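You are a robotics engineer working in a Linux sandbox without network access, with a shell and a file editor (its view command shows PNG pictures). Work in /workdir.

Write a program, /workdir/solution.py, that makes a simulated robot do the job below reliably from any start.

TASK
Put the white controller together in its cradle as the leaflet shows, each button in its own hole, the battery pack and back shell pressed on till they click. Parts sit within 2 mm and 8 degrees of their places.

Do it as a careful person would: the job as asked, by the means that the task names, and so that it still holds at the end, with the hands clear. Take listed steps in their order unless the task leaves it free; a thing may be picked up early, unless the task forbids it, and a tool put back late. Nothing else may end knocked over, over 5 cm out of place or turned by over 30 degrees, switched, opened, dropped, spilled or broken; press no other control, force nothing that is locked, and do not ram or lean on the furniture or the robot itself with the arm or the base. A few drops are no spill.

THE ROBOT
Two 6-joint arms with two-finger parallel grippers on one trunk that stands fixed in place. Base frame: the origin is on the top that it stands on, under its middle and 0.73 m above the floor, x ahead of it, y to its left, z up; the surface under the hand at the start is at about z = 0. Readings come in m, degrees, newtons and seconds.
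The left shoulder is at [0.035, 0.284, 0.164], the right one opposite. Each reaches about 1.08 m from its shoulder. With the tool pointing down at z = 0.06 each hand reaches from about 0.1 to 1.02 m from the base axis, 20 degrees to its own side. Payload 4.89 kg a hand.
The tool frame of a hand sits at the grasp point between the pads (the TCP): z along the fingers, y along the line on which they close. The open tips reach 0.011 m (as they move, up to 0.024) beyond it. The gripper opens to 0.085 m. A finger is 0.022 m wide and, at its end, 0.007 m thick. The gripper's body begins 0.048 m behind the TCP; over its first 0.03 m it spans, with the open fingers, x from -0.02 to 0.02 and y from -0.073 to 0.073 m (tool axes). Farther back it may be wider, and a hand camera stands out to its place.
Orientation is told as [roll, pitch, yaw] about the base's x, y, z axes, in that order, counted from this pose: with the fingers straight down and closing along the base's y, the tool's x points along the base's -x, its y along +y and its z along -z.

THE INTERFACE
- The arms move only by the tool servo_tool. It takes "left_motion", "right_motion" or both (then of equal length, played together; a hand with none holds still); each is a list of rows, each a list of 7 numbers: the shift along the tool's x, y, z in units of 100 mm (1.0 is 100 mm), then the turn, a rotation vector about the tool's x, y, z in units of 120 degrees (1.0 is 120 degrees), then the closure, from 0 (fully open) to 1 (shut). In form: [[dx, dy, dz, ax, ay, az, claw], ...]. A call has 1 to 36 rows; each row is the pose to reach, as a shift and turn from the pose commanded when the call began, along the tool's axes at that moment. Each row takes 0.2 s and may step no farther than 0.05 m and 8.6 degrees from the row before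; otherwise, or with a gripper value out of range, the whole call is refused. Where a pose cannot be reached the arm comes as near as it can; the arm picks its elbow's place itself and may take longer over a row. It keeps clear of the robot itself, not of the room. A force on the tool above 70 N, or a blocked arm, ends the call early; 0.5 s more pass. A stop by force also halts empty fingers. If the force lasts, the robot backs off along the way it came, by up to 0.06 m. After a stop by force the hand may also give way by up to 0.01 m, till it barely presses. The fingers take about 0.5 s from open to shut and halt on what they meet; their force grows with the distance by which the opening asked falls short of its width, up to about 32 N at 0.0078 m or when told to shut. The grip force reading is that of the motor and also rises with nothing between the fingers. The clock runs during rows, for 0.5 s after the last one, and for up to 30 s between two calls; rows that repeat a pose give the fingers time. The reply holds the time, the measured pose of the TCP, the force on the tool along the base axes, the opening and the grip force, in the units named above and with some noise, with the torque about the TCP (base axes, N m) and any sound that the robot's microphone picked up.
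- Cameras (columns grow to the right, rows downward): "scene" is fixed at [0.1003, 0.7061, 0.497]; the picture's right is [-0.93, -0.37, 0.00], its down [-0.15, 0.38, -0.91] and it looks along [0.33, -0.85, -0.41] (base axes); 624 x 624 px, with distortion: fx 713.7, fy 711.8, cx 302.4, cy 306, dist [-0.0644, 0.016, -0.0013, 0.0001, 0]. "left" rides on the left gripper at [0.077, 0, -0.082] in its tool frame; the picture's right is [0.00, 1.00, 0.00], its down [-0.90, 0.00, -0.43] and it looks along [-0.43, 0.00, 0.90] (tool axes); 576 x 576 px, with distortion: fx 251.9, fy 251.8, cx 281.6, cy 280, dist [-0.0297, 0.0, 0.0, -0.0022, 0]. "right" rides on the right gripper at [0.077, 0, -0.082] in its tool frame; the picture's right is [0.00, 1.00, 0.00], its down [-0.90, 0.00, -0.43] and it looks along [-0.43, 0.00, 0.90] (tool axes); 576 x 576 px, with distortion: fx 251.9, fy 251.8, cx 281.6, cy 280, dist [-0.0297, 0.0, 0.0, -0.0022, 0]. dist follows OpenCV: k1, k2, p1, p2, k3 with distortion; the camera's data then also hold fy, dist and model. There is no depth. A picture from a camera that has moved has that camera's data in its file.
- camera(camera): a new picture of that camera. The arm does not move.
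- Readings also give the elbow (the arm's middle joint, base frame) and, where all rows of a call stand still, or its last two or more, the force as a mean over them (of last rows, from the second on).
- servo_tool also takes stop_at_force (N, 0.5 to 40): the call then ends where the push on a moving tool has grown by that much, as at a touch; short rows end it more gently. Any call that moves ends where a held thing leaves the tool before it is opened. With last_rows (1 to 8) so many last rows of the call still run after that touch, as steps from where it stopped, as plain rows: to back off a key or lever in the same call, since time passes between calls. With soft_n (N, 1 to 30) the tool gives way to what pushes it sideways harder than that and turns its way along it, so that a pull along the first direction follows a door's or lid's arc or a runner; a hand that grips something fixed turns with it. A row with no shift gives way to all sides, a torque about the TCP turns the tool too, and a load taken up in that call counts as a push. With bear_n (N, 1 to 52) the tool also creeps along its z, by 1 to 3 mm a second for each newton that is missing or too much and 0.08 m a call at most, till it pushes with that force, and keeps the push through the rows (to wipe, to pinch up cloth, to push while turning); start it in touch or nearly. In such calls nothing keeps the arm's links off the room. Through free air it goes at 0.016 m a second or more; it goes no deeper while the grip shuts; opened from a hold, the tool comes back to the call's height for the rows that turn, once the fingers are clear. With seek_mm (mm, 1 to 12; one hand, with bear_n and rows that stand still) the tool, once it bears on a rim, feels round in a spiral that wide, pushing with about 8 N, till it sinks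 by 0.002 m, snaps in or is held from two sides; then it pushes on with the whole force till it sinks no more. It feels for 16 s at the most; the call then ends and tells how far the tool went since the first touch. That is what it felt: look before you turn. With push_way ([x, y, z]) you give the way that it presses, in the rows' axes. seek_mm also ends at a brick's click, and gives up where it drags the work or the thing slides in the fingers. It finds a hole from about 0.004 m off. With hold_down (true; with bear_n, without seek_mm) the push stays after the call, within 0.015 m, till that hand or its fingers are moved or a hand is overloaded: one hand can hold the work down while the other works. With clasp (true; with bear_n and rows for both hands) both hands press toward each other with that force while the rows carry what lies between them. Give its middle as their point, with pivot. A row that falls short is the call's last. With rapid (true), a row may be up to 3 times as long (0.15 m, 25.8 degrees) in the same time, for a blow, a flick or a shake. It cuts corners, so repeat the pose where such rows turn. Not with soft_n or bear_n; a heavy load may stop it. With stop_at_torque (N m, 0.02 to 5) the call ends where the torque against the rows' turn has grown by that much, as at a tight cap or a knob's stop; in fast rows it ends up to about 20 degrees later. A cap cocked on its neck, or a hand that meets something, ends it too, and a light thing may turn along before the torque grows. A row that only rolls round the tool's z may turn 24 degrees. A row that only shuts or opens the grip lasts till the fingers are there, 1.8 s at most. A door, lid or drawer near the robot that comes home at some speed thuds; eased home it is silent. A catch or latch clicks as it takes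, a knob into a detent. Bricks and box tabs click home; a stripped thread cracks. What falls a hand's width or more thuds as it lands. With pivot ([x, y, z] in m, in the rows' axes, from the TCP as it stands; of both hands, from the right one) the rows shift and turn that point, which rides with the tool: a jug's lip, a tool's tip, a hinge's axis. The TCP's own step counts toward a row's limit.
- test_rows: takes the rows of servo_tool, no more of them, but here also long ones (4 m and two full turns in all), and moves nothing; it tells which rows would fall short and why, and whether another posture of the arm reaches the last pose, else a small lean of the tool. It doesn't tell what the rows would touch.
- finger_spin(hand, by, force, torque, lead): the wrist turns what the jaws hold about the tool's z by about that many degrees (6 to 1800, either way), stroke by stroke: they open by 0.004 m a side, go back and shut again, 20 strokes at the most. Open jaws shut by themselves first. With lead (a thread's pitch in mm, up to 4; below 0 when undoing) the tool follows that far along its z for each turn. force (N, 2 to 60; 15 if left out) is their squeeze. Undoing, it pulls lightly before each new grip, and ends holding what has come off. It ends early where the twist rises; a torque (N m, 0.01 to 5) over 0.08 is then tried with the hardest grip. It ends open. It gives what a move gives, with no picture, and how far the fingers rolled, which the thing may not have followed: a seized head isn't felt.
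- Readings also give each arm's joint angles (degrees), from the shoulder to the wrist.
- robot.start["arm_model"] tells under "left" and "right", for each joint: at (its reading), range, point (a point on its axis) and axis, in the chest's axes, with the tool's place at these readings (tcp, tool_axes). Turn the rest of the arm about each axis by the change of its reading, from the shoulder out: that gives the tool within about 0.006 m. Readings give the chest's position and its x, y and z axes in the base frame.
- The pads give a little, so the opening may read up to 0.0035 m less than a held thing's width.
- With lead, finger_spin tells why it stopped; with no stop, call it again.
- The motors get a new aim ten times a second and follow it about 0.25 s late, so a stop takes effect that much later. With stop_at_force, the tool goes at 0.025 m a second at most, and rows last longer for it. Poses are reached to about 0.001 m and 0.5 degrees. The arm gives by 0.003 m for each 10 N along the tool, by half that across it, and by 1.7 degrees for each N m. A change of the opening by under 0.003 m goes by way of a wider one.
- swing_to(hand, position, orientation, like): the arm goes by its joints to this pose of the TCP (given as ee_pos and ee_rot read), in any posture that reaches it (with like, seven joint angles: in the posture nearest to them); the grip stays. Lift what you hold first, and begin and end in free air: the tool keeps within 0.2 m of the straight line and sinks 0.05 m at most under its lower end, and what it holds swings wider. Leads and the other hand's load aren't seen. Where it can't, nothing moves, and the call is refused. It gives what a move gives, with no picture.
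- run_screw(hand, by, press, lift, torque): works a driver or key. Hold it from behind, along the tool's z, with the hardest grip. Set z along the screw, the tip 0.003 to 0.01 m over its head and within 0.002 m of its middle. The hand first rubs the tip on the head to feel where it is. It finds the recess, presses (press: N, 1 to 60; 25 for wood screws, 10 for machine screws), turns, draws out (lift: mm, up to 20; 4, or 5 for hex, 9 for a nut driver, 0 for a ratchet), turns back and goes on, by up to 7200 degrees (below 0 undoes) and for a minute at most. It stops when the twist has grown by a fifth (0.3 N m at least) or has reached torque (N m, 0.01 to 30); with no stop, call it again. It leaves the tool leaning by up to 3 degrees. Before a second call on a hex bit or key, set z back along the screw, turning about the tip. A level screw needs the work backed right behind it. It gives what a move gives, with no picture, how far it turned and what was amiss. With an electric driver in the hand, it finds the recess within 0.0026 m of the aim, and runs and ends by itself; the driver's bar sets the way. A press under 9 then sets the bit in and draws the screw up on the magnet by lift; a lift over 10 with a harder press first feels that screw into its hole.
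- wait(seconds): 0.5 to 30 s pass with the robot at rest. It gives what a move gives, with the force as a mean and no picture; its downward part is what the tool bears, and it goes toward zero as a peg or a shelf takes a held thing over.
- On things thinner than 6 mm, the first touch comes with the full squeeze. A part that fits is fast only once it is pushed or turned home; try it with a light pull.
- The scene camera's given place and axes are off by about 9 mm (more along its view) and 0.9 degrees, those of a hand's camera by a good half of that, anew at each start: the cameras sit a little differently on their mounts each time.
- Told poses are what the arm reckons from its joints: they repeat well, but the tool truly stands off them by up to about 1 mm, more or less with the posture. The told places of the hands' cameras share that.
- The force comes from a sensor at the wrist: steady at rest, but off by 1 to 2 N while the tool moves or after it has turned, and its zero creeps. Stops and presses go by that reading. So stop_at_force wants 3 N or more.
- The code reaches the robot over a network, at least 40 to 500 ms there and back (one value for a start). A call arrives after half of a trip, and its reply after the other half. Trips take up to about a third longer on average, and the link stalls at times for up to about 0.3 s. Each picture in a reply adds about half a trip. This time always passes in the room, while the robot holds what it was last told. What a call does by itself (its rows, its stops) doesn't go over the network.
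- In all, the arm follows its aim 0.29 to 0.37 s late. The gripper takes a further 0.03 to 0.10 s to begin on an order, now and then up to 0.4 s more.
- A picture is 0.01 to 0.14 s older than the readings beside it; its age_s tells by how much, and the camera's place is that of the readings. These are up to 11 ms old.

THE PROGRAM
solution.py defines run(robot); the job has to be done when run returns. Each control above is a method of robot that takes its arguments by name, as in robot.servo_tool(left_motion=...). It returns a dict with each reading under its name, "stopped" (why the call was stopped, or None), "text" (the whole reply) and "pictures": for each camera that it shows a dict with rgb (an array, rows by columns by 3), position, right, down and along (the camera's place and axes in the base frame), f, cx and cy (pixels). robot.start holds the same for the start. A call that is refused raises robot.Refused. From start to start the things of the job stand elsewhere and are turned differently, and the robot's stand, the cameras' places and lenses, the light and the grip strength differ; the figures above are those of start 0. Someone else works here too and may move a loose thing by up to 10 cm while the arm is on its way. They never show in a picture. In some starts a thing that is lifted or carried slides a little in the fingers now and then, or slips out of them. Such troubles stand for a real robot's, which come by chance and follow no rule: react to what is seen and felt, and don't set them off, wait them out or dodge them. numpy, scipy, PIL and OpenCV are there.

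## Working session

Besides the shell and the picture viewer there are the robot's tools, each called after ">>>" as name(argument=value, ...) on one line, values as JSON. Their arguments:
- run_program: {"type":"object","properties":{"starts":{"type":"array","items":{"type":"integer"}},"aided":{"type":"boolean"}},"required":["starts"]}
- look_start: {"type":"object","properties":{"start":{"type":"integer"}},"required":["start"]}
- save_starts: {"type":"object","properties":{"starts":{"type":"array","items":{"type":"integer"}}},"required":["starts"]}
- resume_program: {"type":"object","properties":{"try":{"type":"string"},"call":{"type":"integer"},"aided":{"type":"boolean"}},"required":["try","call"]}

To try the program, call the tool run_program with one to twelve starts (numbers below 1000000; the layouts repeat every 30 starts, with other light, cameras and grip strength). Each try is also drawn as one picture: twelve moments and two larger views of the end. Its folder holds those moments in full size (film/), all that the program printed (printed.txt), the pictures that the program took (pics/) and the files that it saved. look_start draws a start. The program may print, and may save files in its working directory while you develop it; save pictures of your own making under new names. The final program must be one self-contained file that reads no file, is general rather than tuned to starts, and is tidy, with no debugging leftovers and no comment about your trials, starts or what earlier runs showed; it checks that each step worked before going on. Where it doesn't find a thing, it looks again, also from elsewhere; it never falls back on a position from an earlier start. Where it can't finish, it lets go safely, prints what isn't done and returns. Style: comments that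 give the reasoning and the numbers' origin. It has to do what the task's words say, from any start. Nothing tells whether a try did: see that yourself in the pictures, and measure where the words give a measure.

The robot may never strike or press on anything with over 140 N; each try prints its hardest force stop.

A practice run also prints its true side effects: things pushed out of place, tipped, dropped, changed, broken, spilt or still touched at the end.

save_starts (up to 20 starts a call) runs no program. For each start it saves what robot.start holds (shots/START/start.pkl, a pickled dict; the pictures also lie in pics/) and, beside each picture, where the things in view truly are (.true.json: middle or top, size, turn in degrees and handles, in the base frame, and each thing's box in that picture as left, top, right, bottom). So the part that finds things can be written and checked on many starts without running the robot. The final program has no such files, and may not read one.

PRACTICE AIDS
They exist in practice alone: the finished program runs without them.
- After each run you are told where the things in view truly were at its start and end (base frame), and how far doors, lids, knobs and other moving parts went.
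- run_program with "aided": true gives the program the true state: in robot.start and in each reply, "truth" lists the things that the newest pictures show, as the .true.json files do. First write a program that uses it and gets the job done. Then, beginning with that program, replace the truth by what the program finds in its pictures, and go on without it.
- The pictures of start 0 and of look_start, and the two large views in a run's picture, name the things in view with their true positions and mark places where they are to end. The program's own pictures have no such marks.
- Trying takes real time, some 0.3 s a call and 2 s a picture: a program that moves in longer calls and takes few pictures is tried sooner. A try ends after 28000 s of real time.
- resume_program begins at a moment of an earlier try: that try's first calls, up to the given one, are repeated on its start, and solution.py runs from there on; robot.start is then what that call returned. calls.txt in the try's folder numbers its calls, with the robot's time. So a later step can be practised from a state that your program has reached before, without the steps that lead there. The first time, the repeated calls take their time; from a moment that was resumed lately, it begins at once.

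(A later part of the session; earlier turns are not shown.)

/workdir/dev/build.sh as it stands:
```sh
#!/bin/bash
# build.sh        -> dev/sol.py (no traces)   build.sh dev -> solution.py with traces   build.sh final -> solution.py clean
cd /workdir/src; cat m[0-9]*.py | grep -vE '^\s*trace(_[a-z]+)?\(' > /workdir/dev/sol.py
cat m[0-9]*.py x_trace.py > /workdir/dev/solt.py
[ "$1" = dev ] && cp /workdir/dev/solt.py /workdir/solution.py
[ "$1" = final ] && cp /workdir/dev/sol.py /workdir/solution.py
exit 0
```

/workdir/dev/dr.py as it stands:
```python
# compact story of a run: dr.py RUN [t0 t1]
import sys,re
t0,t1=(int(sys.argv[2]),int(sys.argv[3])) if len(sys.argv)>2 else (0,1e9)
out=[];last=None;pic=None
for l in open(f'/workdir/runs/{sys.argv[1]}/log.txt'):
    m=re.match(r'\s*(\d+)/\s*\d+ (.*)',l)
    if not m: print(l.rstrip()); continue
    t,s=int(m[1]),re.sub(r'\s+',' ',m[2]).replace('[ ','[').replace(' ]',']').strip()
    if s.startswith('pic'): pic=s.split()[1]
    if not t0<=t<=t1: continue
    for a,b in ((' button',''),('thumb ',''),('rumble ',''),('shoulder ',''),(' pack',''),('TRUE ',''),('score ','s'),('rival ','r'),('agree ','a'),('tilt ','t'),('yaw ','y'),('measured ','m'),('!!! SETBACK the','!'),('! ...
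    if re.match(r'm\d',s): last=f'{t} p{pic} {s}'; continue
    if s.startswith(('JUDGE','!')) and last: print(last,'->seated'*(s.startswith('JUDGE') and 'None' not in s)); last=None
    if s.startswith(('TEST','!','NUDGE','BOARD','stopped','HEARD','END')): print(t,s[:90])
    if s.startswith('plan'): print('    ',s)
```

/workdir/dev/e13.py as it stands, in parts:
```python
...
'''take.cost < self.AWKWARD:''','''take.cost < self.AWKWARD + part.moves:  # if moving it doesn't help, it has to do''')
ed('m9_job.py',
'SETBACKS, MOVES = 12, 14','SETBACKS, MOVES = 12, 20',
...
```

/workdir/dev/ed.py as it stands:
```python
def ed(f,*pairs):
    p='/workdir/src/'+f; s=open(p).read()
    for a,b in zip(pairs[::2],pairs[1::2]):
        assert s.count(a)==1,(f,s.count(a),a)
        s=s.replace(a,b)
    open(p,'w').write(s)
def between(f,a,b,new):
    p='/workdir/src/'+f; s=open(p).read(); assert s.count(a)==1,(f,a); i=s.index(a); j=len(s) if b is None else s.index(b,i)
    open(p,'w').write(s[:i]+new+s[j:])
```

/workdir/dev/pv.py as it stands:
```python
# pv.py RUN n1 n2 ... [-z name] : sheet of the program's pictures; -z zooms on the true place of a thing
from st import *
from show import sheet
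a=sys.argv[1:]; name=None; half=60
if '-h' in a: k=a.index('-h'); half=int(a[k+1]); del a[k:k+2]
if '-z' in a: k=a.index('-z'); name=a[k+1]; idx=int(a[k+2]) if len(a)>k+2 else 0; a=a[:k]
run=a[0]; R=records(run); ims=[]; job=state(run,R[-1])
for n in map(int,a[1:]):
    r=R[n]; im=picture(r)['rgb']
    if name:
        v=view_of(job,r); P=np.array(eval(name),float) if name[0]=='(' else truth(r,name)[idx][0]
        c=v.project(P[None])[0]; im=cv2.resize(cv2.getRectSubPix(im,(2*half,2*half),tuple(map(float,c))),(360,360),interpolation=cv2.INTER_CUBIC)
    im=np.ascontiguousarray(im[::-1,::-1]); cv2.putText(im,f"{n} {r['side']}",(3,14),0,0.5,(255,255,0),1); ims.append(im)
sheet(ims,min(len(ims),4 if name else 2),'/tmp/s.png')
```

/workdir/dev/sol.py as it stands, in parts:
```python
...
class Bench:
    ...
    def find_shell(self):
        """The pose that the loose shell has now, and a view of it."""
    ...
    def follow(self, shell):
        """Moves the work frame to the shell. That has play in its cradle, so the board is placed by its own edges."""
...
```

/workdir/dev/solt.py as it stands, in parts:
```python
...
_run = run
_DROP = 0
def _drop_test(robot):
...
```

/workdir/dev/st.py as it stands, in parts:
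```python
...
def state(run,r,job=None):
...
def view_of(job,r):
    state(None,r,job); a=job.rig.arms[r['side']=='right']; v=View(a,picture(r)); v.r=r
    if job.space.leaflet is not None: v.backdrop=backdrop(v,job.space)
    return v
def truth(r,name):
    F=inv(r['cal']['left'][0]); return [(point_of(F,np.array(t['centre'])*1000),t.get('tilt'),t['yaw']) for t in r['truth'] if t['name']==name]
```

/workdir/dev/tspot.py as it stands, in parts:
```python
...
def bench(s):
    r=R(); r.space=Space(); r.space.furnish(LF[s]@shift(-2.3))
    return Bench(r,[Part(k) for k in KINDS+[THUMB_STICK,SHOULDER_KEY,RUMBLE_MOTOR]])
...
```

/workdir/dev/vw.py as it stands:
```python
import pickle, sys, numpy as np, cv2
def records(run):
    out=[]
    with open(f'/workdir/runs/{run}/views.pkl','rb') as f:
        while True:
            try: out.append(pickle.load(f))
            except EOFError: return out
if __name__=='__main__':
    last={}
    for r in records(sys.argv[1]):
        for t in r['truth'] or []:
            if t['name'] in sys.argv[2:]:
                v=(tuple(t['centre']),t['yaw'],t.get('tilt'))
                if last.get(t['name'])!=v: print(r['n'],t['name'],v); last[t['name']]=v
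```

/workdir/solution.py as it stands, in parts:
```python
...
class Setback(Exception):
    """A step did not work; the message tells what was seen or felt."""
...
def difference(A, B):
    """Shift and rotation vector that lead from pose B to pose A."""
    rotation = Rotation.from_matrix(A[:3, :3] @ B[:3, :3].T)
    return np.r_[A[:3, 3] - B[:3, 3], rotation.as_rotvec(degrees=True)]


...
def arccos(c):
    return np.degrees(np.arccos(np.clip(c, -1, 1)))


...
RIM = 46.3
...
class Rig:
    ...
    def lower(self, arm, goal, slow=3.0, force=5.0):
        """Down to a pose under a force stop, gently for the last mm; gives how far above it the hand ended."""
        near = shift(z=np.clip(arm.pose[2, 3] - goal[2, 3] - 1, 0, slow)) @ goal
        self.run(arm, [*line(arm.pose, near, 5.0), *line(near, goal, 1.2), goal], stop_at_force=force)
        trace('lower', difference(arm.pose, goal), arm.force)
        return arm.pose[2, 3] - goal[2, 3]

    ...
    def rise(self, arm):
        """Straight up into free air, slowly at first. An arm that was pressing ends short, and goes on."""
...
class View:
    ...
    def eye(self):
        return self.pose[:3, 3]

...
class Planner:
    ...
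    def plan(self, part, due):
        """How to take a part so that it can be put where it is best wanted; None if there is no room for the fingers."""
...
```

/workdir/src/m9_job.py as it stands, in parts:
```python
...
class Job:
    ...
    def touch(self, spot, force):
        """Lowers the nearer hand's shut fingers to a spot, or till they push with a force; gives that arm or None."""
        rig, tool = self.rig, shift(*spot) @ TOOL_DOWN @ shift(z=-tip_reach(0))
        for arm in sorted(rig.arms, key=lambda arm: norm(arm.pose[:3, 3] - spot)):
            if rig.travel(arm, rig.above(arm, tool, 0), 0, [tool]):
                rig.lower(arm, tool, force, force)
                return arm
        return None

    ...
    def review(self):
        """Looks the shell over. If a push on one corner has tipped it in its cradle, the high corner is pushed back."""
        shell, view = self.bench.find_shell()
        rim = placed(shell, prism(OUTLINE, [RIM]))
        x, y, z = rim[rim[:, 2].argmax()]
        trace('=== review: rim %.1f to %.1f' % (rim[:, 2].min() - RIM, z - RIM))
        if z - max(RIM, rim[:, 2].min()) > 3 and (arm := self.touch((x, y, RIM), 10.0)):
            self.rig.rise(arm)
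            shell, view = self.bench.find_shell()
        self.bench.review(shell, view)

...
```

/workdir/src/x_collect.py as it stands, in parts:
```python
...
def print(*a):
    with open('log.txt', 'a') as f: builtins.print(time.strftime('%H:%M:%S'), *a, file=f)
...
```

```bash
cd /workdir/dev; grep -n "pic 178 \|pic 211 " ../runs/017_start17/log.txt; awk '/pic 178 /,/pic 217 /' ../runs/017_start17/log.txt | grep -v " pic \|JUDGE" | cut -c1-170 | head -90; python - <<'EOF'
from st import *
R=records('017_start17')
for n in (172,185,190,198,203,205,207,209,216,263,402): print(n,truth(R[n],'front shell'),truth(R[n],'work board'),[t['name'] for t in R[n]['truth']][:0])
EOF
python pv.py 017_start17 185 198 209 210 -h 170 -z "(-10,0,40)"
```

```text
680:1105/1375   pic 178 left
799:1283/1585   pic 211 left
1105/1375 gauged right 0.84 [-0.26 -0.14 -0.22]
1105/1375 gauged left 0.94 [-0.04  0.15  0.12]
1105/1375 held shoulder key [0.87 0.83] doubt 0.18 moved [ 0.34  0.22  0.71  0.14 -1.99  0.17] gap 8.7
1105/1375 held shoulder key [ 44.2 -48.2  63.2] tilt 2 yaw -90 TRUE err [ 0.6 -0.8  0. ] tilt 2 yaw -90.0
1108/1378 lower [ 0.22 -0.19 -0.29 -0.01  0.16 -0.23] [-0.2  0.2  1.1]
1112/1384 lower [ 0.8  -0.4   2.01 -0.2   0.    0.1 ] [ 0.  -3.9  4.5]
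1113/1386 lower [-0.2   0.2   0.41  0.1  -0.1   0.  ] [ 1.5 -4.7  7. ]
1119/1396 gauged right 0.32 [ 1.21 -1.35  1.9 ]
1119/1396 gauged left 0.24 [1.1  1.5  1.12]
1119/1396 check score 0.69 doubt 0.28 agree 0.88 shoulder key [ 41.6 -48.3  39.6] tilt 2 yaw -93 TRUE err [ 1.1 -0.9  0.4] tilt 7 yaw -92.0
1119/1396 === advance shoulder key
1125/1402 gauged right 0.22 [ 1.05 -0.23 -0.16]
1128/1405 gauged right 0.26 [ 1.36  0.72 -0.12]
1128/1407 measured 2 score 0.41 rival 0.38 agree 1.00 shoulder key [ 42.  -48.5  40.1] tilt 2 yaw -91 TRUE err [ 1.5 -1.1  0.9] tilt 7 yaw -92.0
1140/1415 gauged left 0.19 [ 0.08  0.84 -0.71]
1140/1418 measured 3 score 0.32 rival 0.31 agree 0.79 shoulder key [ 44.1 -47.8  42.9] tilt 9 yaw -92 TRUE err [ 3.6 -0.4  3.7] tilt 7 yaw -92.0
1148/1424 gauged right 0.29 [-0.07 -0.14  0.5 ]
1148/1427 measured 4 score 0.28 rival 0.28 agree 0.96 shoulder key [ 31.9 -60.7  47.6] tilt 90 yaw 49 TRUE err [ 5.4 -0.3  2.4] tilt 92 yaw -93.0
1148/1427 !!! SETBACK the shoulder key is not where it was seen
1148/1427 === review
1152/1431 gauged right 0.96 [ 1.91 -1.33 -4.15]
1152/1431 BOARD SLID [-1.35  1.39  0.    0.    0.   -1.66]
1154/1433 gauged right 0.24 [ 0.29 -0.05 -0.55]
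1156/1436 gauged right 0.46 [-0.04 -0.59 -0.33]
1156/1436 check score 0.82 doubt 0.27 agree 0.83 teal button [10.1 59.  38.8] tilt 5 yaw -90 TRUE err [ 0.8 -0.5 -0.4] tilt 5 yaw -47.0
1156/1436 check score 0.79 doubt 0.24 agree 0.95 pink button [-2.9 45.8 40.4] tilt 4 yaw -91 TRUE err [ 0.4 -1.4  0.2] tilt 6 yaw 90.0
1156/1436 check score 0.89 doubt 0.25 agree 0.97 purple button [10.4 33.  39.1] tilt 4 yaw -91 TRUE err [ 0.3 -0.5 -0.1] tilt 5 yaw -108.0
1156/1436 check score 0.85 doubt 0.27 agree 0.44 orange button [23.5 45.8 37.8] tilt 3 yaw -90 TRUE err [ 0.8 -1.1 -0.4] tilt 5 yaw 88.0
1156/1436 check score 0.91 doubt 0.13 agree 0.50 thumb stick [-12.9 -20.7  36.4] tilt 5 yaw -90 TRUE err [ 0.6 -0.6  0.2] tilt 5 yaw 17.0
1156/1437 check score 0.77 doubt 0.15 agree 0.45 thumb stick [-13.   19.3  36.4] tilt 5 yaw -90 TRUE err [ 0.6 -0.6  0.1] tilt 5 yaw 1.0
1156/1437 check score 0.91 doubt 0.13 agree 0.93 cross pad [  9.9 -46.1  39.2] tilt 5 yaw -90 TRUE err [ 0.7 -0.6 -0. ] tilt 5 yaw -92.0
1156/1437 === advance teal button
1163/1443 gauged left 0.55 [ 0.43 -0.77 -0.02]
1167/1449 gauged left 0.28 [ 0.07 -0.22 -0.02]
1167/1449 measured 2 score 0.89 rival 0.39 agree 0.00 teal button [-3.  46.2 40. ] tilt 6 yaw -91 TRUE err [-12.3 -13.3   0.8] tilt 5 yaw -47.0
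1167/1449 !!! SETBACK the teal button is not where it was seen
1167/1449 === review
1170/1452 gauged left 0.96 [ 0.75  0.18 -3.77]
1176/1457 gauged right 0.32 [ 0.73 -0.36 -1.06]
1176/1457 === advance purple button
1179/1461 gauged right 0.36 [-0.3  -0.46 -0.03]
1185/1466 gauged left 0.33 [-0.21 -1.72  0.76]
1185/1467 measured 2 score 0.81 rival 0.36 agree 0.00 purple button [-3.  46.2 39.9] tilt 5 yaw -91 TRUE err [-13.1  12.6   0.7] tilt 5 yaw -108.0
1185/1467 !!! SETBACK the purple button is not where it was seen
1185/1467 === review
1187/1470 gauged left 0.95 [ 0.64  0.24 -3.77]
1193/1474 gauged right 0.51 [ 1.04  0.26 -1.17]
1193/1474 === advance orange button
1199/1480 gauged left 0.53 [-0.56 -1.2   0.83]
1203/1485 gauged left 0.29 [ 0.13 -0.57 -0.15]
1203/1487 measured 2 score 0.64 rival 0.33 agree 0.00 orange button [ 9.9 59.4 38.4] tilt 6 yaw -91 TRUE err [-12.8  12.5   0.2] tilt 5 yaw 88.0
1203/1487 !!! SETBACK the orange button is not where it was seen
1203/1487 === review
1206/1490 gauged left 0.92 [ 0.63  0.08 -3.87]
1212/1495 gauged right 0.38 [-1.25 -0.58  1.34]
1212/1495 === advance thumb stick
1216/1500 gauged right 0.16 [-0.03 -0.32 -0.15]
1220/1505 gauged right 0.33 [-0.4  -0.25  0.41]
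1220/1506 measured 2 score 0.65 rival 0.32 agree 1.00 thumb stick [-13.2 -20.5  36.6] tilt 5 yaw -90 TRUE err [ 0.3 -0.4  0.4] tilt 5 yaw 17.0
1220/1507 plan left w 11 costs 1.7 0.2 0.3 open 23 23 lean 5 0 seat None
1227/1512 recheck score 0.87 agree 0.95 [-0.3 -0. ]
1229/1514 lower [-0.33 -0.06 -0.29 -0.18  0.1   0.  ] [-0.4  0.1  0.8]
1230/1516 shut 10.80 11.00 [ 0.6 -1.   0.8]
1238/1533 held thumb stick [0.88 0.84] doubt 0.13 moved [ 0.15 -0.05 -0.11 -0.16  0.7  -0.  ] gap 10.8
1238/1533 held thumb stick [ 21.8 251.7  70.2] tilt 1 yaw -90 TRUE err [ 0.7 -0.2 -0. ] tilt 1 yaw 18.0
1243/1538 lower [ 0.73  0.37  0.26  0.01 -0.21  0.26] [ 0.3 -0.3  3.2]
1246/1542 === advance thumb stick
1252/1549 gauged right 0.10 [-2.46 -0.   -0.02]
1256/1554 gauged right 0.09 [-0.03  0.16 -0.85]
1256/1555 measured 2 score 0.11 rival 0.10 agree 0.72 thumb stick [-23.2  11.6  49. ] tilt 26 yaw -116 TRUE err [ -32.4 -166.    20.7] tilt 0 yaw -11.0
1265/1563 gauged right 0.08 [-0.48  0.36  0.41]
1265/1565 measured 3 score 0.05 rival 0.04 agree 0.15 thumb stick [-22.3   9.7  30.3] tilt 54 yaw 73 TRUE err [ -31.5 -167.9    2. ] tilt 0 yaw -11.0
1270/1569 gauged right 0.08 [-0.17 -0.43 -0.77]
1270/1571 measured 4 score 0.19 rival 0.01 agree 0.84 thumb stick [-24.2   9.   25.8] tilt 0 yaw -79 TRUE err [ -33.4 -168.6   -2.4] tilt 0 yaw -11.0
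1270/1571 !!! SETBACK the thumb stick is not where it was seen
1270/1571 === review
1273/1575 gauged right 0.13 [20.86 -8.06  3.73]
1283/1585 gauged left 0.09 [-1.12  0.89 -0.34]
1283/1585 === advance cross pad
1288/1590 gauged right 0.15 [-0.17 -0.69  0.59]
1291/1594 gauged right 0.06 [ 0.75  1.11 -0.88]
1291/1596 measured 2 score 0.14 rival 0.13 agree 0.41 cross pad [ 20.7 -61.5  54.3] tilt 146 yaw 2 TRUE err [  -0.3 -169.4   27.1] tilt 1 yaw -101.0
1298/1602 gauged right 0.09 [ 0.91 -1.3   0.17]
1298/1604 measured 3 score 0.09 rival 0.08 agree 0.59 cross pad [ 26.4 -45.1  53.8] tilt 157 yaw 58 TRUE err [   5.3 -153.    26.6] tilt 1 yaw -101.0
1304/1609 gauged right 0.08 [-0.75 -0.54 -0.03]
1304/1613 measured 4 score 0.03 rival 0.03 agree 0.00 cross pad [ 11.  -46.   35.7] tilt 0 yaw -90 TRUE err [ -10.1 -153.9    8.5] tilt 1 yaw -101.0
1304/1613 !!! SETBACK the cross pad is not where it was seen
1304/1613 === review
1308/1618 gauged right 0.12 [21.59 -7.67  4.19]
172 [(array([-13.37,   0.66,  41.23]), 0, -90.0)] [] []
185 [(array([-15.36,   2.67,  47.23]), 5, -92.0)] [] []
190 [(array([-14.05,   0.88,  47.23]), 5, -92.0)] [] []
198 [(array([-14.05,   0.88,  47.23]), 5, -92.0)] [] []
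203 [(array([  4.65, 159.44,  32.23]), 1, -101.0)] [] []
205 [(array([  4.71, 157.44,  32.23]), 1, -101.0)] [] []
207 [(array([  4.71, 157.44,  32.23]), 1, -101.0)] [] []
209 [(array([  4.71, 157.44,  32.23]), 1, -101.0)] [] []
216 [(array([  4.71, 157.44,  32.23]), 1, -101.0)] [] []
263 [(array([  3.71, 157.42,  32.23]), 1, -101.0)] [] []
402 [(array([  4.68, 158.44,  32.23]), 1, -101.0)] [] []
```

View /tmp/s.png

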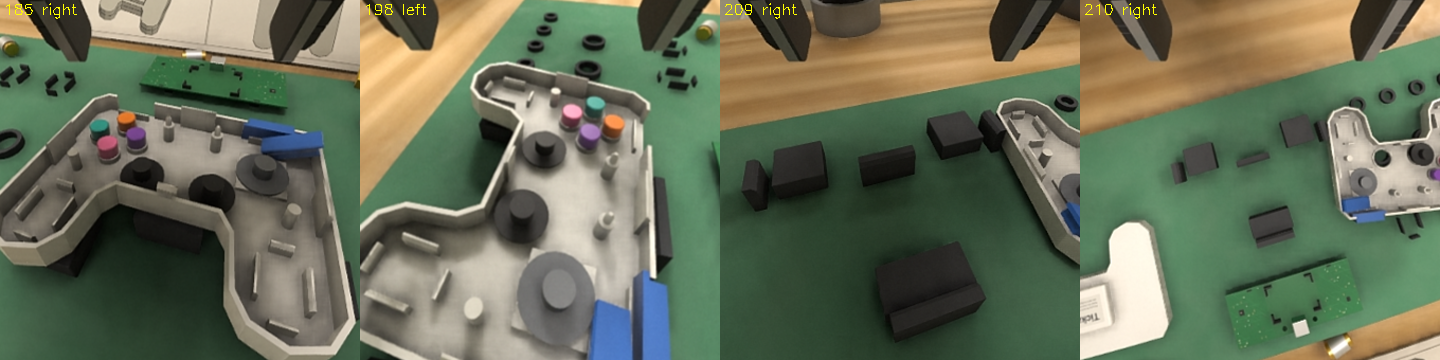

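```bash
cd /workdir/dev; cat > e14.py <<'EOF'
from ed import *
ed('m9_job.py',
'rig.lower(arm, tool, force, force)','rig.lower(arm, tool, 4.0, force)',
'''        if z - max(RIM, rim[:, 2].min()) > 3 and (arm := self.touch((x, y, RIM), 10.0)):
            self.rig.rise(arm)
            shell, view = self.bench.find_shell()
''','''        if z - max(RIM, rim[:, 2].min()) > 2.5:
            self.in_doubt = True
            self.touch((x, y, RIM), 10.0)
            raise Setback("the front shell has tipped in its cradle")
''')
EOF
python e14.py; ./build.sh; cat > t36.py <<'EOF'
from st import *
run='017_start7'; R=records(run); job=state(run,R[362]); p=job.bench.parts[11]; print(p.kind.name,p.middle); t=time.time()
st=job.planner.plan(p,True); print(st and (st.cost,st.arm.side,st.width,arccos(-st.tool[2,2])),time.time()-t)
run='017_start6'; R=records(run); job=state(run,R[237]); vs=[view_of(job,R[n]) for n in (235,236)]
job.bench.sweep=lambda *a: vs; job.bench.follow(np.eye(4)); print(difference(job.space.board,np.eye(4)))
EOF
python t36.py; ./build.sh dev; sed -i 's/^_DROP = 0/_DROP = 2/' ../solution.py
```

```text
circuit board [65.07 -0.71 36.42]
Traceback (most recent call last):
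  File "/workdir/dev/t36.py", line 3, in <module>
    st=job.planner.plan(p,True); print(st and (st.cost,st.arm.side,st.width,arccos(-st.tool[2,2])),time.time()-t)
  File "/workdir/dev/sol.py", line 1948, in plan
    for sites in self.sites(part, part.pose, relief, due):
                 ~~~~~~~~~~^^^^^^^^^^^^^^^^^^^^^^^^^^^^^^
  File "/workdir/dev/sol.py", line 1928, in sites
    places = list(self.free_places(part, relief))
  File "/workdir/dev/sol.py", line 1909, in free_places
    merit -= 30 * (norm(xy - part.last_seen[:2], axis=-1) < 40)
                             ~~~~~~~~~~~~~~^^^^
TypeError: 'NoneType' object is not subscriptable
```

```bash
cd /workdir/dev; sed -i 's/print(p.kind.name,p.middle); t=/p.found(p.pose); t=/' t36.py; python t36.py; grep -n "^_DROP" ../solution.py
```

```text
(np.float64(16.519124779054742), 'left', np.float64(14.0), np.float64(30.172089902117303)) 1.3828415870666504
[ 0.95 -2.33 -0.    0.   -0.   -1.8 ]
2308:_DROP = 2
```

>>> run_program(starts=[30,31,37,38,41,47], aided=true)

```text
start 30: the program ran to its end; ended at 1875 s after 987 calls; force stops 0; side effects: none; picture: runs/018_start30/film.png
truly, at the start (base frame, m): orange button middle [0.357, 0.227, 0.009], turned 145.0 degrees; teal button middle [0.381, 0.17, 0.023], turned -12.0 degrees; purple button middle [0.298, 0.188, 0.023], turned 73.0 degrees; pink button middle [0.183, -0.077, 0.009], turned 27.0 degrees; thumb stick middle [0.199, 0.093, 0.011], turned -103.0 degrees; thumb stick middle [0.493, 0.13, 0.028], turned -139.0 degrees; cross pad middle [0.178, -0.006, 0.009], turned 103.0 degrees; rumble motor middle [0.337, 0.189, 0.023], turned 109.0 degrees; rumble motor middle [0.231, -0.19, 0.023], turned -35.0 degrees;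 shoulder key middle [0.3, -0.018, 0.02], turned -152.0 degrees; shoulder key middle [0.471, -0.255, 0.02], turned 116.0 degrees; circuit board middle [0.447, -0.115, 0.029], turned -90.0 degrees; battery pack middle [0.172, -0.201, 0.005], turned -5.0 degrees; back shell middle [0.388, -0.414, 0.026], turned -173.0 degrees; controller leaflet middle [0.618, -0.115, 0.133], turned -90.0 degrees; front shell middle [0.316, -0.115, 0.041], turned -90.0 degrees
truly, at the end (base frame, m): back shell middle [0.317, -0.115, 0.058], turned -90.0 degrees; front shell middle [0.317, -0.115, 0.041], turned -91.0 degrees; green work board middle [0.355, -0.115, 0.019], turned -90.0 degrees; controller leaflet middle [0.618, -0.115, 0.133], turned -90.0 degrees
given up: the teal button does not stay in its seat
given up: the pink button does not stay in its seat
given up: there is no room to take the shoulder key
[]

start 31: the program ran to its end; ended at 2319 s after 1181 calls; force stops 0; side effects: none; picture: runs/018_start31/film.png
truly, at the start (base frame, m): orange button middle [0.147, -0.015, 0.006], turned 82.0 degrees; teal button middle [0.383, 0.071, 0.023], turned 180.0 degrees; purple button middle [0.292, 0.203, 0.023], turned 41.0 degrees; pink button middle [0.282, 0.319, 0.006], turned -88.0 degrees; thumb stick middle [0.22, 0.293, 0.028], turned 161.0 degrees; thumb stick middle [0.139, 0.231, 0.014], turned 24.0 degrees; cross pad middle [0.362, 0.237, 0.023], turned 124.0 degrees; rumble motor middle [0.302, 0.14, 0.023], turned 12.0 degrees; rumble motor middle [0.411, 0.169, 0.023], turned 141.0 degrees; shoulder key middle [0.336, 0.091, 0.02], turned 89.0 degrees; shoulder key middle [0.146, -0.053, 0.006], turned 21.0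 degrees; circuit board middle [0.397, -0.015, 0.029], turned -90.0 degrees; battery pack middle [0.224, -0.238, 0.019], turned 66.0 degrees; back shell middle [0.332, -0.22, 0.026], turned -90.0 degrees; controller leaflet middle [0.574, 0.078, 0.133], turned -88.0 degrees; green work board middle [0.305, -0.015, 0.019], turned -90.0 degrees
truly, at the end (base frame, m): orange button middle [0.298, 0.233, 0.023], turned -58.0 degrees; teal button middle [0.348, 0.036, 0.02], turned 76.0 degrees; purple button middle [0.417, 0.312, 0.025], turned 49.0 degrees; pink button middle [0.381, 0.301, 0.027], turned -80.0 degrees; thumb stick middle [0.293, -0.215, 0.028], turned -44.0 degrees; thumb stick middle [0.349, 0.243, 0.028], turned -113.0 degrees; cross pad middle [0.362, 0.21, 0.029], turned 70.0 degrees; rumble motor middle [0.302, 0.14, 0.023], turned 12.0 degrees; rumble motor middle [0.411, 0.169, 0.023], turned 141.0 degrees; shoulder key middle [0.348, -0.076, 0.018], turned -94.0 degrees; shoulder key middle [0.146, -0.053, 0.006], turned 21.0 degrees; circuit board middle [0.397, -0.015, 0.029], turned -90.0 degrees; battery pack middle [0.225, -0.238, 0.019], turned 66.0 degrees; back shell middle [0.332, -0.22, 0.026], turned -90.0 degrees; front shell middle [0.355, 0.262, 0.036], turned -110.0 degrees; controller leaflet middle [0.574, 0.078, 0.133], turned -88.0 degrees
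given up: the teal button does not stay in its seat
given up: the purple button does not stay in its seat
given up: it takes too long
['pink button', 'orange button', 'thumb stick', 'thumb stick', 'cross pad', 'shoulder key', 'shoulder key', 'rumble motor', 'rumble motor', 'circuit board', 'battery pack', 'back shell']

start 37: the program ran to its end; ended at 1753 s after 962 calls; force stops 0; side effects: none; picture: runs/018_start37/film.png
truly, at the start (base frame, m): orange button middle [0.177, 0.166, 0.009], turned -175.0 degrees; teal button middle [0.287, 0.319, 0.023], turned -151.0 degrees; purple button middle [0.204, 0.16, 0.009], turned 176.0 degrees; pink button middle [0.304, 0.244, 0.023], turned 46.0 degrees; thumb stick middle [0.451, 0.266, 0.028], turned 37.0 degrees; thumb stick middle [0.293, 0.354, 0.028], turned -90.0 degrees; cross pad middle [0.385, 0.337, 0.023], turned -72.0 degrees; rumble motor middle [0.285, -0.075, 0.023], turned -75.0 degrees; rumble motor middle [0.245, 0.324, 0.023], turned 19.0 degrees; shoulder key middle [0.23, 0.097, 0.02], turned -81.0 degrees; shoulder key middle [0.261, -0.32, 0.006], turned -164.0 degrees; circuit board middle [0.447, 0.035, 0.029], turned -90.0 degrees; battery pack middle [0.501, -0.078, 0.016], turned -81.0 degrees; back shell middle [0.4, -0.239, 0.026], turned -112.0 degrees; controller leaflet middle [0.63, 0.035, 0.133], turned -90.0 degrees; front shell middle [0.316, 0.035, 0.041], turned -90.0 degrees
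truly, at the end (base frame, m): back shell middle [0.317, 0.034, 0.058], turned -90.0 degrees; front shell middle [0.317, 0.034, 0.041], turned -90.0 degrees; green work board middle [0.355, 0.035, 0.019], turned -90.0 degrees; controller leaflet middle [0.63, 0.035, 0.133], turned -90.0 degrees
given up: the pink button does not stay in its seat
[]

start 38: the program ran to its end; ended at 2332 s after 1281 calls; force stops 0; side effects: none; picture: runs/018_start38/film.png
truly, at the start (base frame, m): orange button middle [0.124, 0.095, 0.009], turned 175.0 degrees; teal button middle [0.119, -0.104, 0.009], turned 151.0 degrees; purple button middle [0.185, 0.044, 0.023], turned 21.0 degrees; pink button middle [0.146, -0.073, 0.009], turned -176.0 degrees; thumb stick middle [0.237, -0.173, 0.028], turned -6.0 degrees; thumb stick middle [0.185, 0.254, 0.028], turned -9.0 degrees; cross pad middle [0.455, 0.169, 0.014], turned -93.0 degrees; rumble motor middle [0.337, 0.194, 0.023], turned 68.0 degrees; rumble motor middle [0.131, 0.196, 0.009], turned -51.0 degrees; shoulder key middle [0.424, -0.176, 0.02], turned -158.0 degrees; shoulder key middle [0.186, -0.248, 0.02], turned -179.0 degrees; circuit board middle [0.397, -0.065, 0.029], turned -90.0 degrees; battery pack middle [0.32, -0.179, 0.019], turned -166.0 degrees; back shell middle [0.347, -0.313, 0.026], turned 30.0 degrees; controller leaflet middle [0.582, -0.065, 0.133], turned -90.0 degrees; green work board middle [0.305, -0.065, 0.019], turned -90.0 degrees
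truly, at the end (base frame, m): teal button middle [0.313, -0.004, 0.039], turned 133.0 degrees; purple button middle [0.281, -0.004, 0.039], turned -10.0 degrees; thumb stick middle [0.267, -0.086, 0.031], turned -158.0 degrees; thumb stick middle [0.269, -0.046, 0.031], turned -103.0 degrees; rumble motor middle [0.23, -0.12, 0.042], turned -92.0 degrees; rumble motor middle [0.235, -0.009, 0.042], turned -91.0 degrees; shoulder key middle [0.326, -0.02, 0.039], turned -91.0 degrees; shoulder key middle [0.31, -0.124, 0.039], turned -92.0 degrees; circuit board middle [0.285, -0.067, 0.051], turned -92.0 degrees; battery pack middle [0.256, -0.226, 0.019], turned -92.0 degrees; back shell middle [0.347, -0.313, 0.026], turned 30.0 degrees; front shell middle [0.266, -0.066, 0.041], turned -92.0 degrees; green work board middle [0.305, -0.065, 0.019], turned -90.0 degrees; controller leaflet middle [0.582, -0.065, 0.133], turned -90.0 degrees
given up: the teal button does not stay in its seat
given up: the purple button does not stay in its seat
given up: there is no room to take the shoulder key
given up: it takes too long
['battery pack', 'back shell']

start 41: the program ran to its end; ended at 2310 s after 1185 calls; force stops 0; side effects: none; picture: runs/018_start41/film.png
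truly, at the start (base frame, m): orange button middle [0.201, 0.304, 0.009], turned 119.0 degrees; teal button middle [0.236, -0.017, 0.023], turned 35.0 degrees; purple button middle [0.363, 0.186, 0.023], turned 81.0 degrees; pink button middle [0.207, 0.165, 0.009], turned 138.0 degrees; thumb stick middle [0.492, 0.132, 0.028], turned 109.0 degrees; thumb stick middle [0.328, 0.333, 0.014], turned 70.0 degrees; cross pad middle [0.245, 0.114, 0.023], turned 134.0 degrees; rumble motor middle [0.241, 0.292, 0.023], turned -17.0 degrees; rumble motor middle [0.191, -0.015, 0.009], turned 167.0 degrees; shoulder key middle [0.223, -0.281, 0.02], turned 106.0 degrees; shoulder key middle [0.205, -0.103, 0.004], turned -77.0 degrees; circuit board middle [0.447, -0.015, 0.029], turned -90.0 degrees; battery pack middle [0.412, -0.139, 0.019], turned -52.0 degrees; back shell middle [0.402, -0.274, 0.026], turned -110.0 degrees; controller leaflet middle [0.63, -0.015, 0.133], turned -90.0 degrees; front shell middle [0.316, -0.015, 0.041], turned -90.0 degrees
truly, at the end (base frame, m): orange button middle [0.374, 0.066, 0.037], turned -123.0 degrees; teal button middle [0.363, 0.082, 0.038], turned -16.0 degrees; purple button middle [0.353, 0.088, 0.042], turned -27.0 degrees; pink button middle [0.312, 0.091, 0.046], turned 82.0 degrees; thumb stick middle [0.334, 0.047, 0.036], turned 10.0 degrees; thumb stick middle [0.351, -0.149, 0.028], turned -67.0 degrees; cross pad middle [0.316, -0.227, 0.023], turned 179.0 degrees; rumble motor middle [0.25, 0.31, 0.023], turned -18.0 degrees; rumble motor middle [0.191, -0.015, 0.009], turned 167.0 degrees; shoulder key middle [0.227, -0.265, 0.02], turned 104.0 degrees; shoulder key middle [0.202, -0.101, 0.004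], turned -79.0 degrees; circuit board middle [0.456, -0.004, 0.029], turned -91.0 degrees; battery pack middle [0.419, -0.127, 0.019], turned -53.0 degrees; back shell middle [0.406, -0.262, 0.026], turned -111.0 degrees; front shell middle [0.329, 0.028, 0.046], turned -101.0 degrees; green work board middle [0.365, -0.002, 0.019], turned -91.0 degrees
given up: the pink button does not stay in its seat
given up: the purple button does not stay in its seat
given up: the teal button is not where it was seen
given up: the fingers met something 5 mm before the thumb stick
given up: the orange button no longer lies as it did
given up: it takes too long
['thumb stick', 'cross pad', 'shoulder key', 'shoulder key', 'rumble motor', 'rumble motor', 'circuit board', 'battery pack', 'back shell']

start 47: the program ran to its end; ended at 1783 s after 916 calls; force stops 0; side effects: none; picture: runs/018_start47/film.png
truly, at the start (base frame, m): orange button middle [0.348, 0.122, 0.023], turned 80.0 degrees; purple button middle [0.438, 0.118, 0.023], turned -36.0 degrees; pink button middle [0.427, 0.321, 0.006], turned -10.0 degrees; thumb stick middle [0.304, 0.176, 0.028], turned 109.0 degrees; cross pad middle [0.198, 0.299, 0.009], turned 99.0 degrees; rumble motor middle [0.454, 0.23, 0.023], turned -30.0 degrees; rumble motor middle [0.506, 0.018, 0.009], turned -164.0 degrees; shoulder key middle [0.246, -0.283, 0.02], turned -30.0 degrees; shoulder key middle [0.197, -0.224, 0.006], turned -120.0 degrees; circuit board middle [0.447, -0.015, 0.029], turned -90.0 degrees; battery pack middle [0.489, -0.175, 0.019], turned -108.0 degrees; back shell middle [0.382, -0.22, 0.026], turned -90.0 degrees; controller leaflet middle [0.629, 0.009, 0.133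], turned -91.0 degrees; green work board middle [0.355, -0.015, 0.019], turned -90.0 degrees; front shell middle [0.316, -0.015, 0.041], turned -90.0 degrees
truly, at the end (base frame, m): shoulder key middle [0.375, -0.064, 0.039], turned -91.0 degrees; shoulder key middle [0.375, 0.032, 0.039], turned -90.0 degrees; back shell middle [0.317, -0.015, 0.058], turned -90.0 degrees; front shell middle [0.317, -0.015, 0.041], turned -90.0 degrees; green work board middle [0.355, -0.015, 0.019], turned -90.0 degrees; controller leaflet middle [0.629, 0.009, 0.133], turned -91.0 degrees
given up: the pink button does not stay in its seat
given up: the orange button does not stay in its seat
[]
```

```bash
cd /workdir/dev; python dr.py 018_start30 0 800 | cut -c1-140 | head -70
```

```text
104 p19 m2 s0.78 r0.40 a1.00 teal [50.5 285.4 22.6] t0 y-112 err [0.1 0.1 -0.5] t0 y-12.0 
     plan left w 12 costs 1.0 2.0 0.7 open 24 24 lean 0 0 seat 0
119 TEST DROP teal [2.87 16.73 -0.]
121 ! teal has left the fingers
135 p23 m2 s0.80 r0.37 a0.96 teal [26.3 63. 39.2] t90 y10 err [0.5 -0.3 0.1] t90 y-170.0 
149 p27 m2 s0.80 r0.40 a1.00 teal [26.3 63.1 39.] t90 y11 err [0.4 -0.2 -0.1] t90 y-170.0 
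149 NUDGE teal right [7. -12.12 0. 0. 0. 0.] lean 0
173 p31 m2 s0.78 r0.37 a1.00 teal [26.5 63. 39.] t90 y10 err [0.6 -0.2 -0.1] t90 y-169.0 
173 NUDGE teal right [7. -12.12 0. 0. 0. 0.] lean 0
197 p35 m2 s0.72 r0.44 a1.00 teal [26.6 62.2 38.7] t82 y12 err [-0.2 -0. 0.6] t81 y-177.0 
197 NUDGE teal right [-14. 0. 0. 0. 0. 0.] lean 0
218 p39 m2 s0.79 r0.43 a0.94 teal [26.3 63.1 39.] t90 y14 err [0.4 -0.1 -0.] t90 y-166.0 
218 NUDGE teal right [7. -12.12 0. 0. 0. 0.] lean 0
240 p43 m2 s0.76 r0.41 a1.00 teal [26.6 62.3 38.9] t81 y13 err [0.7 0. 0.8] t81 y-175.0 
240 NUDGE teal right [-14. 0. 0. 0. 0. 0.] lean 0
262 p47 m2 s0.79 r0.44 a0.96 teal [23.9 62.5 39.] t90 y15 err [0.1 -0.7 -0.1] t90 y-165.0 
262 NUDGE teal right [12.12 -7. 0. 0. 0. 0.] lean 0
284 p51 m2 s0.80 r0.41 a1.00 teal [26.1 64.3 39.] t90 y12 err [0.3 0. -0.] t90 y-167.0 
284 NUDGE teal right [7. -12.12 0. 0. 0. 0.] lean 0
307 p55 m2 s0.74 r0.45 a1.00 teal [26.3 63.4 38.7] t81 y13 err [0.4 0.1 0.6] t81 y-176.0 
307 NUDGE teal right [-14. 0. 0. 0. 0. 0.] lean 0
318 ! teal does not stay in its seat
330 p59 m2 s0.93 r0.40 a1.00 pink [-147.1 37.9 8.6] t0 y-98 err [-0.1 0. -0.4] t0 y27.0 
     plan right w 12 costs 1.0 0.3 0.7 open 24 24 lean 0 0 seat 0
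345 TEST DROP pink [-9.69 -0.54 -0.]
347 ! pink has left the fingers
357 p63 m2 s0.66 r0.34 a1.00 pink [-27. 41.8 39.1] t92 y14 err [0.1 -0.3 -0.] t90 y-167.0 
370 p67 m2 s0.87 r0.50 a1.00 pink [-27. 41.8 38.8] t90 y12 err [0.1 -0.3 -0.3] t90 y-167.0 
370 NUDGE pink right [12.12 -7. 0. 0. 0. 0.] lean 0
394 p71 m2 s0.80 r0.39 a1.00 pink [-22.1 38.9 38.6] t81 y11 err [0. -0.2 0.5] t81 y-10.0 
394 NUDGE pink right [12.12 -7. 0. 0. 0. 0.] lean 0
416 p75 m2 s0.79 r0.40 a1.00 pink [-19.8 39.1 38.4] t81 y8 err [0.3 -0.1 0.4] t81 y-1.0 
416 NUDGE pink right [12.12 -7. 0. 0. 0. 0.] lean 0
438 p79 m2 s0.74 r0.32 a1.00 pink [-17.6 38.8 38.8] t90 y7 err [0.5 -0.3 -0.2] t90 y7.0 
438 NUDGE pink right [7. -12.12 0. 0. 0. 0.] lean 0
460 p83 m2 s0.77 r0.44 a1.00 pink [-17.7 38.9 38.9] t90 y6 err [0.4 -0.2 -0.2] t90 y7.0 
460 NUDGE pink right [7. -12.12 0. 0. 0. 0.] lean 0
482 p87 m2 s0.80 r0.49 a1.00 pink [-17.7 38.9 38.9] t90 y6 err [0.4 -0.3 -0.1] t90 y6.0 
482 NUDGE pink right [7. -12.12 0. 0. 0. 0.] lean 0
504 p91 m2 s0.81 r0.41 a1.00 pink [-17.6 39. 38.6] t90 y6 err [0.5 -0.2 -0.4] t90 y6.0 
504 NUDGE pink right [7. -12.12 0. 0. 0. 0.] lean 0
526 p95 m2 s0.84 r0.42 a1.00 pink [-17.4 38.8 38.9] t90 y4 err [-0.3 -0.4 -0.2] t90 y4.0 
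526 NUDGE pink right [7. -12.12 0. 0. 0. 0.] lean 0
537 ! pink does not stay in its seat
547 p99 m2 s0.95 r0.45 a0.90 purple [-32.8 303. 22.7] t0 y-60 err [-0.2 -0.1 -0.3] t0 y73.0 
     plan left w 12 costs 0.6 1.7 0.3 open 24 24 lean 0 0 seat 0
565 TEST DROP purple [0. 0. 0.]
568 ! purple has left the fingers
580 p103 m2 s0.76 r0.40 a1.00 purple [14.7 16.1 38.7] t90 y-168 err [-0.3 -0.1 -0.3] t90 y-168.0 
594 p107 m2 s0.70 r0.35 a1.00 purple [14.7 16.2 38.9] t90 y-168 err [-0.2 -0. -0.1] t90 y-168.0 
     plan right w 18 costs 1.6 0.8 0.9 open 30 30 lean 0 0 seat None
634 p112 m2 s0.98 r0.40 a1.00 purple [-2.2 -192. 20.1] t90 y180 err [-0.6 -0.2 0.1] t90 y-179.0 
     plan right w 12 costs 7.8 4.4 2.4 open 24 24 lean 45 45 seat None
674 p117 m2 s0.96 r0.36 a1.00 purple [22.1 -159.8 22.9] t0 y-98 err [-0.2 -0.1 -0.2] t0 y-152.0 
     plan right w 12 costs 1.6 0.7 0.3 open 24 24 lean 0 0 seat 0
712 p124 m2 s0.82 r0.33 a1.00 orange [26.6 342.1 8.3] t0 y-88 err [0.3 -0.1 -0.8] t0 y145.0 
     plan left w 12 costs 1.0 4.8 0.7 open 24 24 lean 0 0 seat 0
731 TEST DROP orange [0. 0. 0.]
734 ! orange has left the fingers
750 p128 m2 s0.79 r0.43 a0.84 orange [24.2 46. 35.9] t1 y-89 err [0.3 -0.2 -0.2] t1 y22.0 ->seated
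757 ! teal does not stay in its seat
765 p132 m2 s0.71 r0.42 a0.94 teal [21.2 65. 39.] t90 y12 err [0.3 -0.3 -0.1] t90 y103.0 
765 NUDGE teal right [14. 0. 0. 0. 0. 0.] lean 24
776 ! teal does not stay in its seat
781 ! pink does not stay in its seat
787 p136 m2 s0.80 r0.46 a1.00 pink [-24. 38.8 39.2] t90 y3 err [-0.9 -0.3 0.1] t90 y1.0 
787 NUDGE pink right [7. -12.12 0. 0. 0. 0.] lean 0
799 ! pink does not stay in its seat
```

```bash
cd /workdir/dev; for s in 30 31 37 38 41 47; do echo == $s; python dr.py 018_start$s | grep -B1 "NUDGE\|no room" | grep -E "^ *[0-9]+ p[0-9]+" | awk '{k=$7; if (k!=last) print; last=k}' | cut -c1-110 | head -7; done; python pv.py 018_start30 27 83 -h 70 -z "(0,50,40)"; cp /tmp/s.png /tmp/a.png
```

```text
== 30
149 p27 m2 s0.80 r0.40 a1.00 teal [26.3 63.1 39.] t90 y11 err [0.4 -0.2 -0.1] t90 y-170.0 
370 p67 m2 s0.87 r0.50 a1.00 pink [-27. 41.8 38.8] t90 y12 err [0.1 -0.3 -0.3] t90 y-167.0 
765 p132 m2 s0.71 r0.42 a0.94 teal [21.2 65. 39.] t90 y12 err [0.3 -0.3 -0.1] t90 y103.0 
787 p136 m2 s0.80 r0.46 a1.00 pink [-24. 38.8 39.2] t90 y3 err [-0.9 -0.3 0.1] t90 y1.0 
810 p140 m2 s0.81 r0.43 a0.97 teal [32. 64.2 38.9] t90 y5 err [0.2 -0.1 -0.2] t90 y94.0 
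833 p144 m2 s0.76 r0.41 a1.00 pink [-24.2 36.8 38.7] t81 y3 err [-0.1 -0.3 0.7] t81 y-88.0 
1312 p214 m2 s0.89 r0.80 a0.82 key [32.7 -29.6 40.1] t37 y-105 err [-0.4 0.2 0.] t37 y-105.0 
== 31
186 p34 m2 s0.77 r0.34 a1.00 teal [21.9 64.9 38.8] t81 y-159 err [-0.2 -0.3 0.5] t81 y-164.0 
1136 p184 m2 s0.79 r0.52 a1.00 purple [10.1 60.5 42.2] t77 y10 err [0. -0.6 0.9] t77 y-13.0 
1175 p190 m2 s0.70 r0.45 a0.87 teal [27.4 66.4 38.9] t90 y-158 err [0.3 0.2 0.6] t90 y97.0 
1209 p196 m2 s0.75 r0.48 a0.95 purple [10.1 60.4 42.1] t77 y-3 err [0. -0.7 0.8] t77 y-13.0 
1245 p202 m2 s0.73 r0.55 a0.99 teal [27.4 66.4 38.9] t90 y-157 err [-0.6 0.2 0.6] t90 y97.0 
== 37
337 p56 m2 s0.76 r0.40 a1.00 pink [-1.4 63.1 39.] t90 y2 err [1.2 0.8 0.3] t90 y2.0 
== 38
167 p28 m2 s0.56 r0.33 a1.00 teal [30.3 67.3 39.1] t90 y133 err [0.3 0.4 -0.1] t90 y134.0 
405 p68 m2 s0.83 r0.33 a1.00 pink [-16.8 46.8 39.] t90 y-169 err [0.2 1. -0.2] t90 y-169.0 
660 p115 m2 s0.76 r0.52 a1.00 teal [32. 61.2 39.] t90 y134 err [1. 0.4 -0.2] t90 y134.0 
950 p173 m2 s0.61 r0.38 a1.00 purple [-2.6 61.6 38.9] t83 y-6 err [0.4 0.8 -0.3] t81 y-13.0 
1006 p182 m3 s0.61 r0.35 a1.00 teal [32.3 61.8 38.8] t90 y130 err [0.3 1. -0.4] t90 y129.0 
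1083 p197 m2 s0.76 r0.46 a0.97 purple [-0.5 63.3 39.2] t90 y1 err [0.1 -0.1 -0.1] t90 y-1.0 
1127 p205 m2 s0.60 r0.32 a0.68 teal [32.4 64.5 38.8] t81 y134 err [0.1 0.8 -0.4] t81 y120.0 
== 41
336 p56 m2 s0.90 r0.49 a1.00 pink [-56.1 61.9 42.9] t127 y-176 err [0.2 1. 0.4] t127 y30.0 
966 p160 m2 s0.68 r0.46 a1.00 purple [-3.3 61.5 38.9] t82 y12 err [-0.1 -0.3 0.4] t81 y12.0 
1030 p170 m2 s0.73 r0.36 a1.00 pink [-48.4 56.1 39.] t90 y119 err [-0.1 0.2 0.5] t90 y119.0 
1155 p192 m2 s0.62 r0.44 a0.70 purple [-3.2 61.5 38.7] t84 y8 err [0. -0.3 1.1] t81 y12.0 
1190 p198 m2 s0.72 r0.34 a1.00 pink [-42.7 58. 38.8] t90 y117 err [-0.4 0.1 0.3] t90 y118.0 
== 47
251 p41 m2 s0.74 r0.42 a1.00 pink [-5.9 62.7 38.9] t89 y167 err [0.5 -0.2 0.4] t90 y168.0 
879 p142 m2 s0.71 r0.37 a0.78 orange [28.5 60.9 38.9] t90 y-22 err [0.8 1. 0.3] t90 y157.0 
917 p148 m2 s0.58 r0.49 a0.99 pink [-2. 62.3 39.] t90 y-178 err [0.4 1.4 0.4] t90 y-177.0 
956 p154 m2 s0.68 r0.36 a0.78 orange [28.7 61. 38.9] t90 y-23 err [-0. 1.1 0.4] t90 y157.0 
995 p160 m2 s0.60 r0.56 a1.00 pink [-1.9 62.2 39.] t90 y-178 err [0.4 1.3 0.5] t90 y-177.0 
```

View /tmp/a.png

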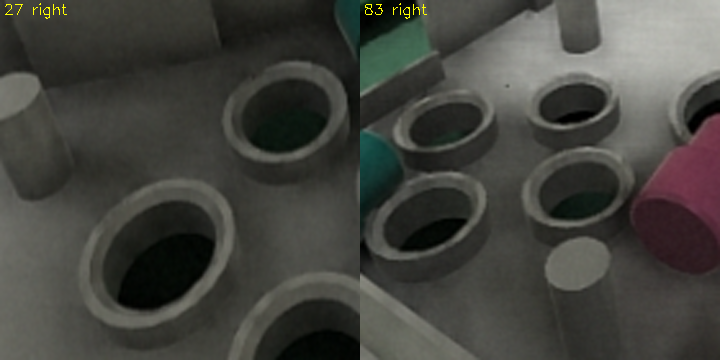

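```bash
cd /workdir/dev; cat > shellmv.py <<'EOF'
from st import *
for run in sys.argv[1:]:
    R=records(run); last=None
    for r in R[16:]:
        t=[t for t in r['truth'] if t['name']=='front shell']
        if t:
            c=np.array(t[0]['centre'])*1000
            if last is not None and norm(c-last)>2.5: print(run,r['n'],(c-last).round(),t[0].get('tilt'),t[0]['yaw'])
            last=c
EOF
python shellmv.py 018_start{30,31,37,38,41,47}
```

```text
018_start31 249 [  0. -23.   5.] 5 -80.0
018_start31 319 [-14.   3.   2.] 5 -108.0
018_start31 382 [105. 300.  22.] 22 -111.0
018_start31 384 [ -3.  -3. -34.] 8 -110.0
018_start41 230 [-4. 29.  5.] 4 -87.0
018_start41 285 [0. 3. 1.] 5 -89.0
018_start41 375 [1. 5. 0.] 5 -89.0
018_start41 381 [15.  9.  0.] 5 -101.0
```

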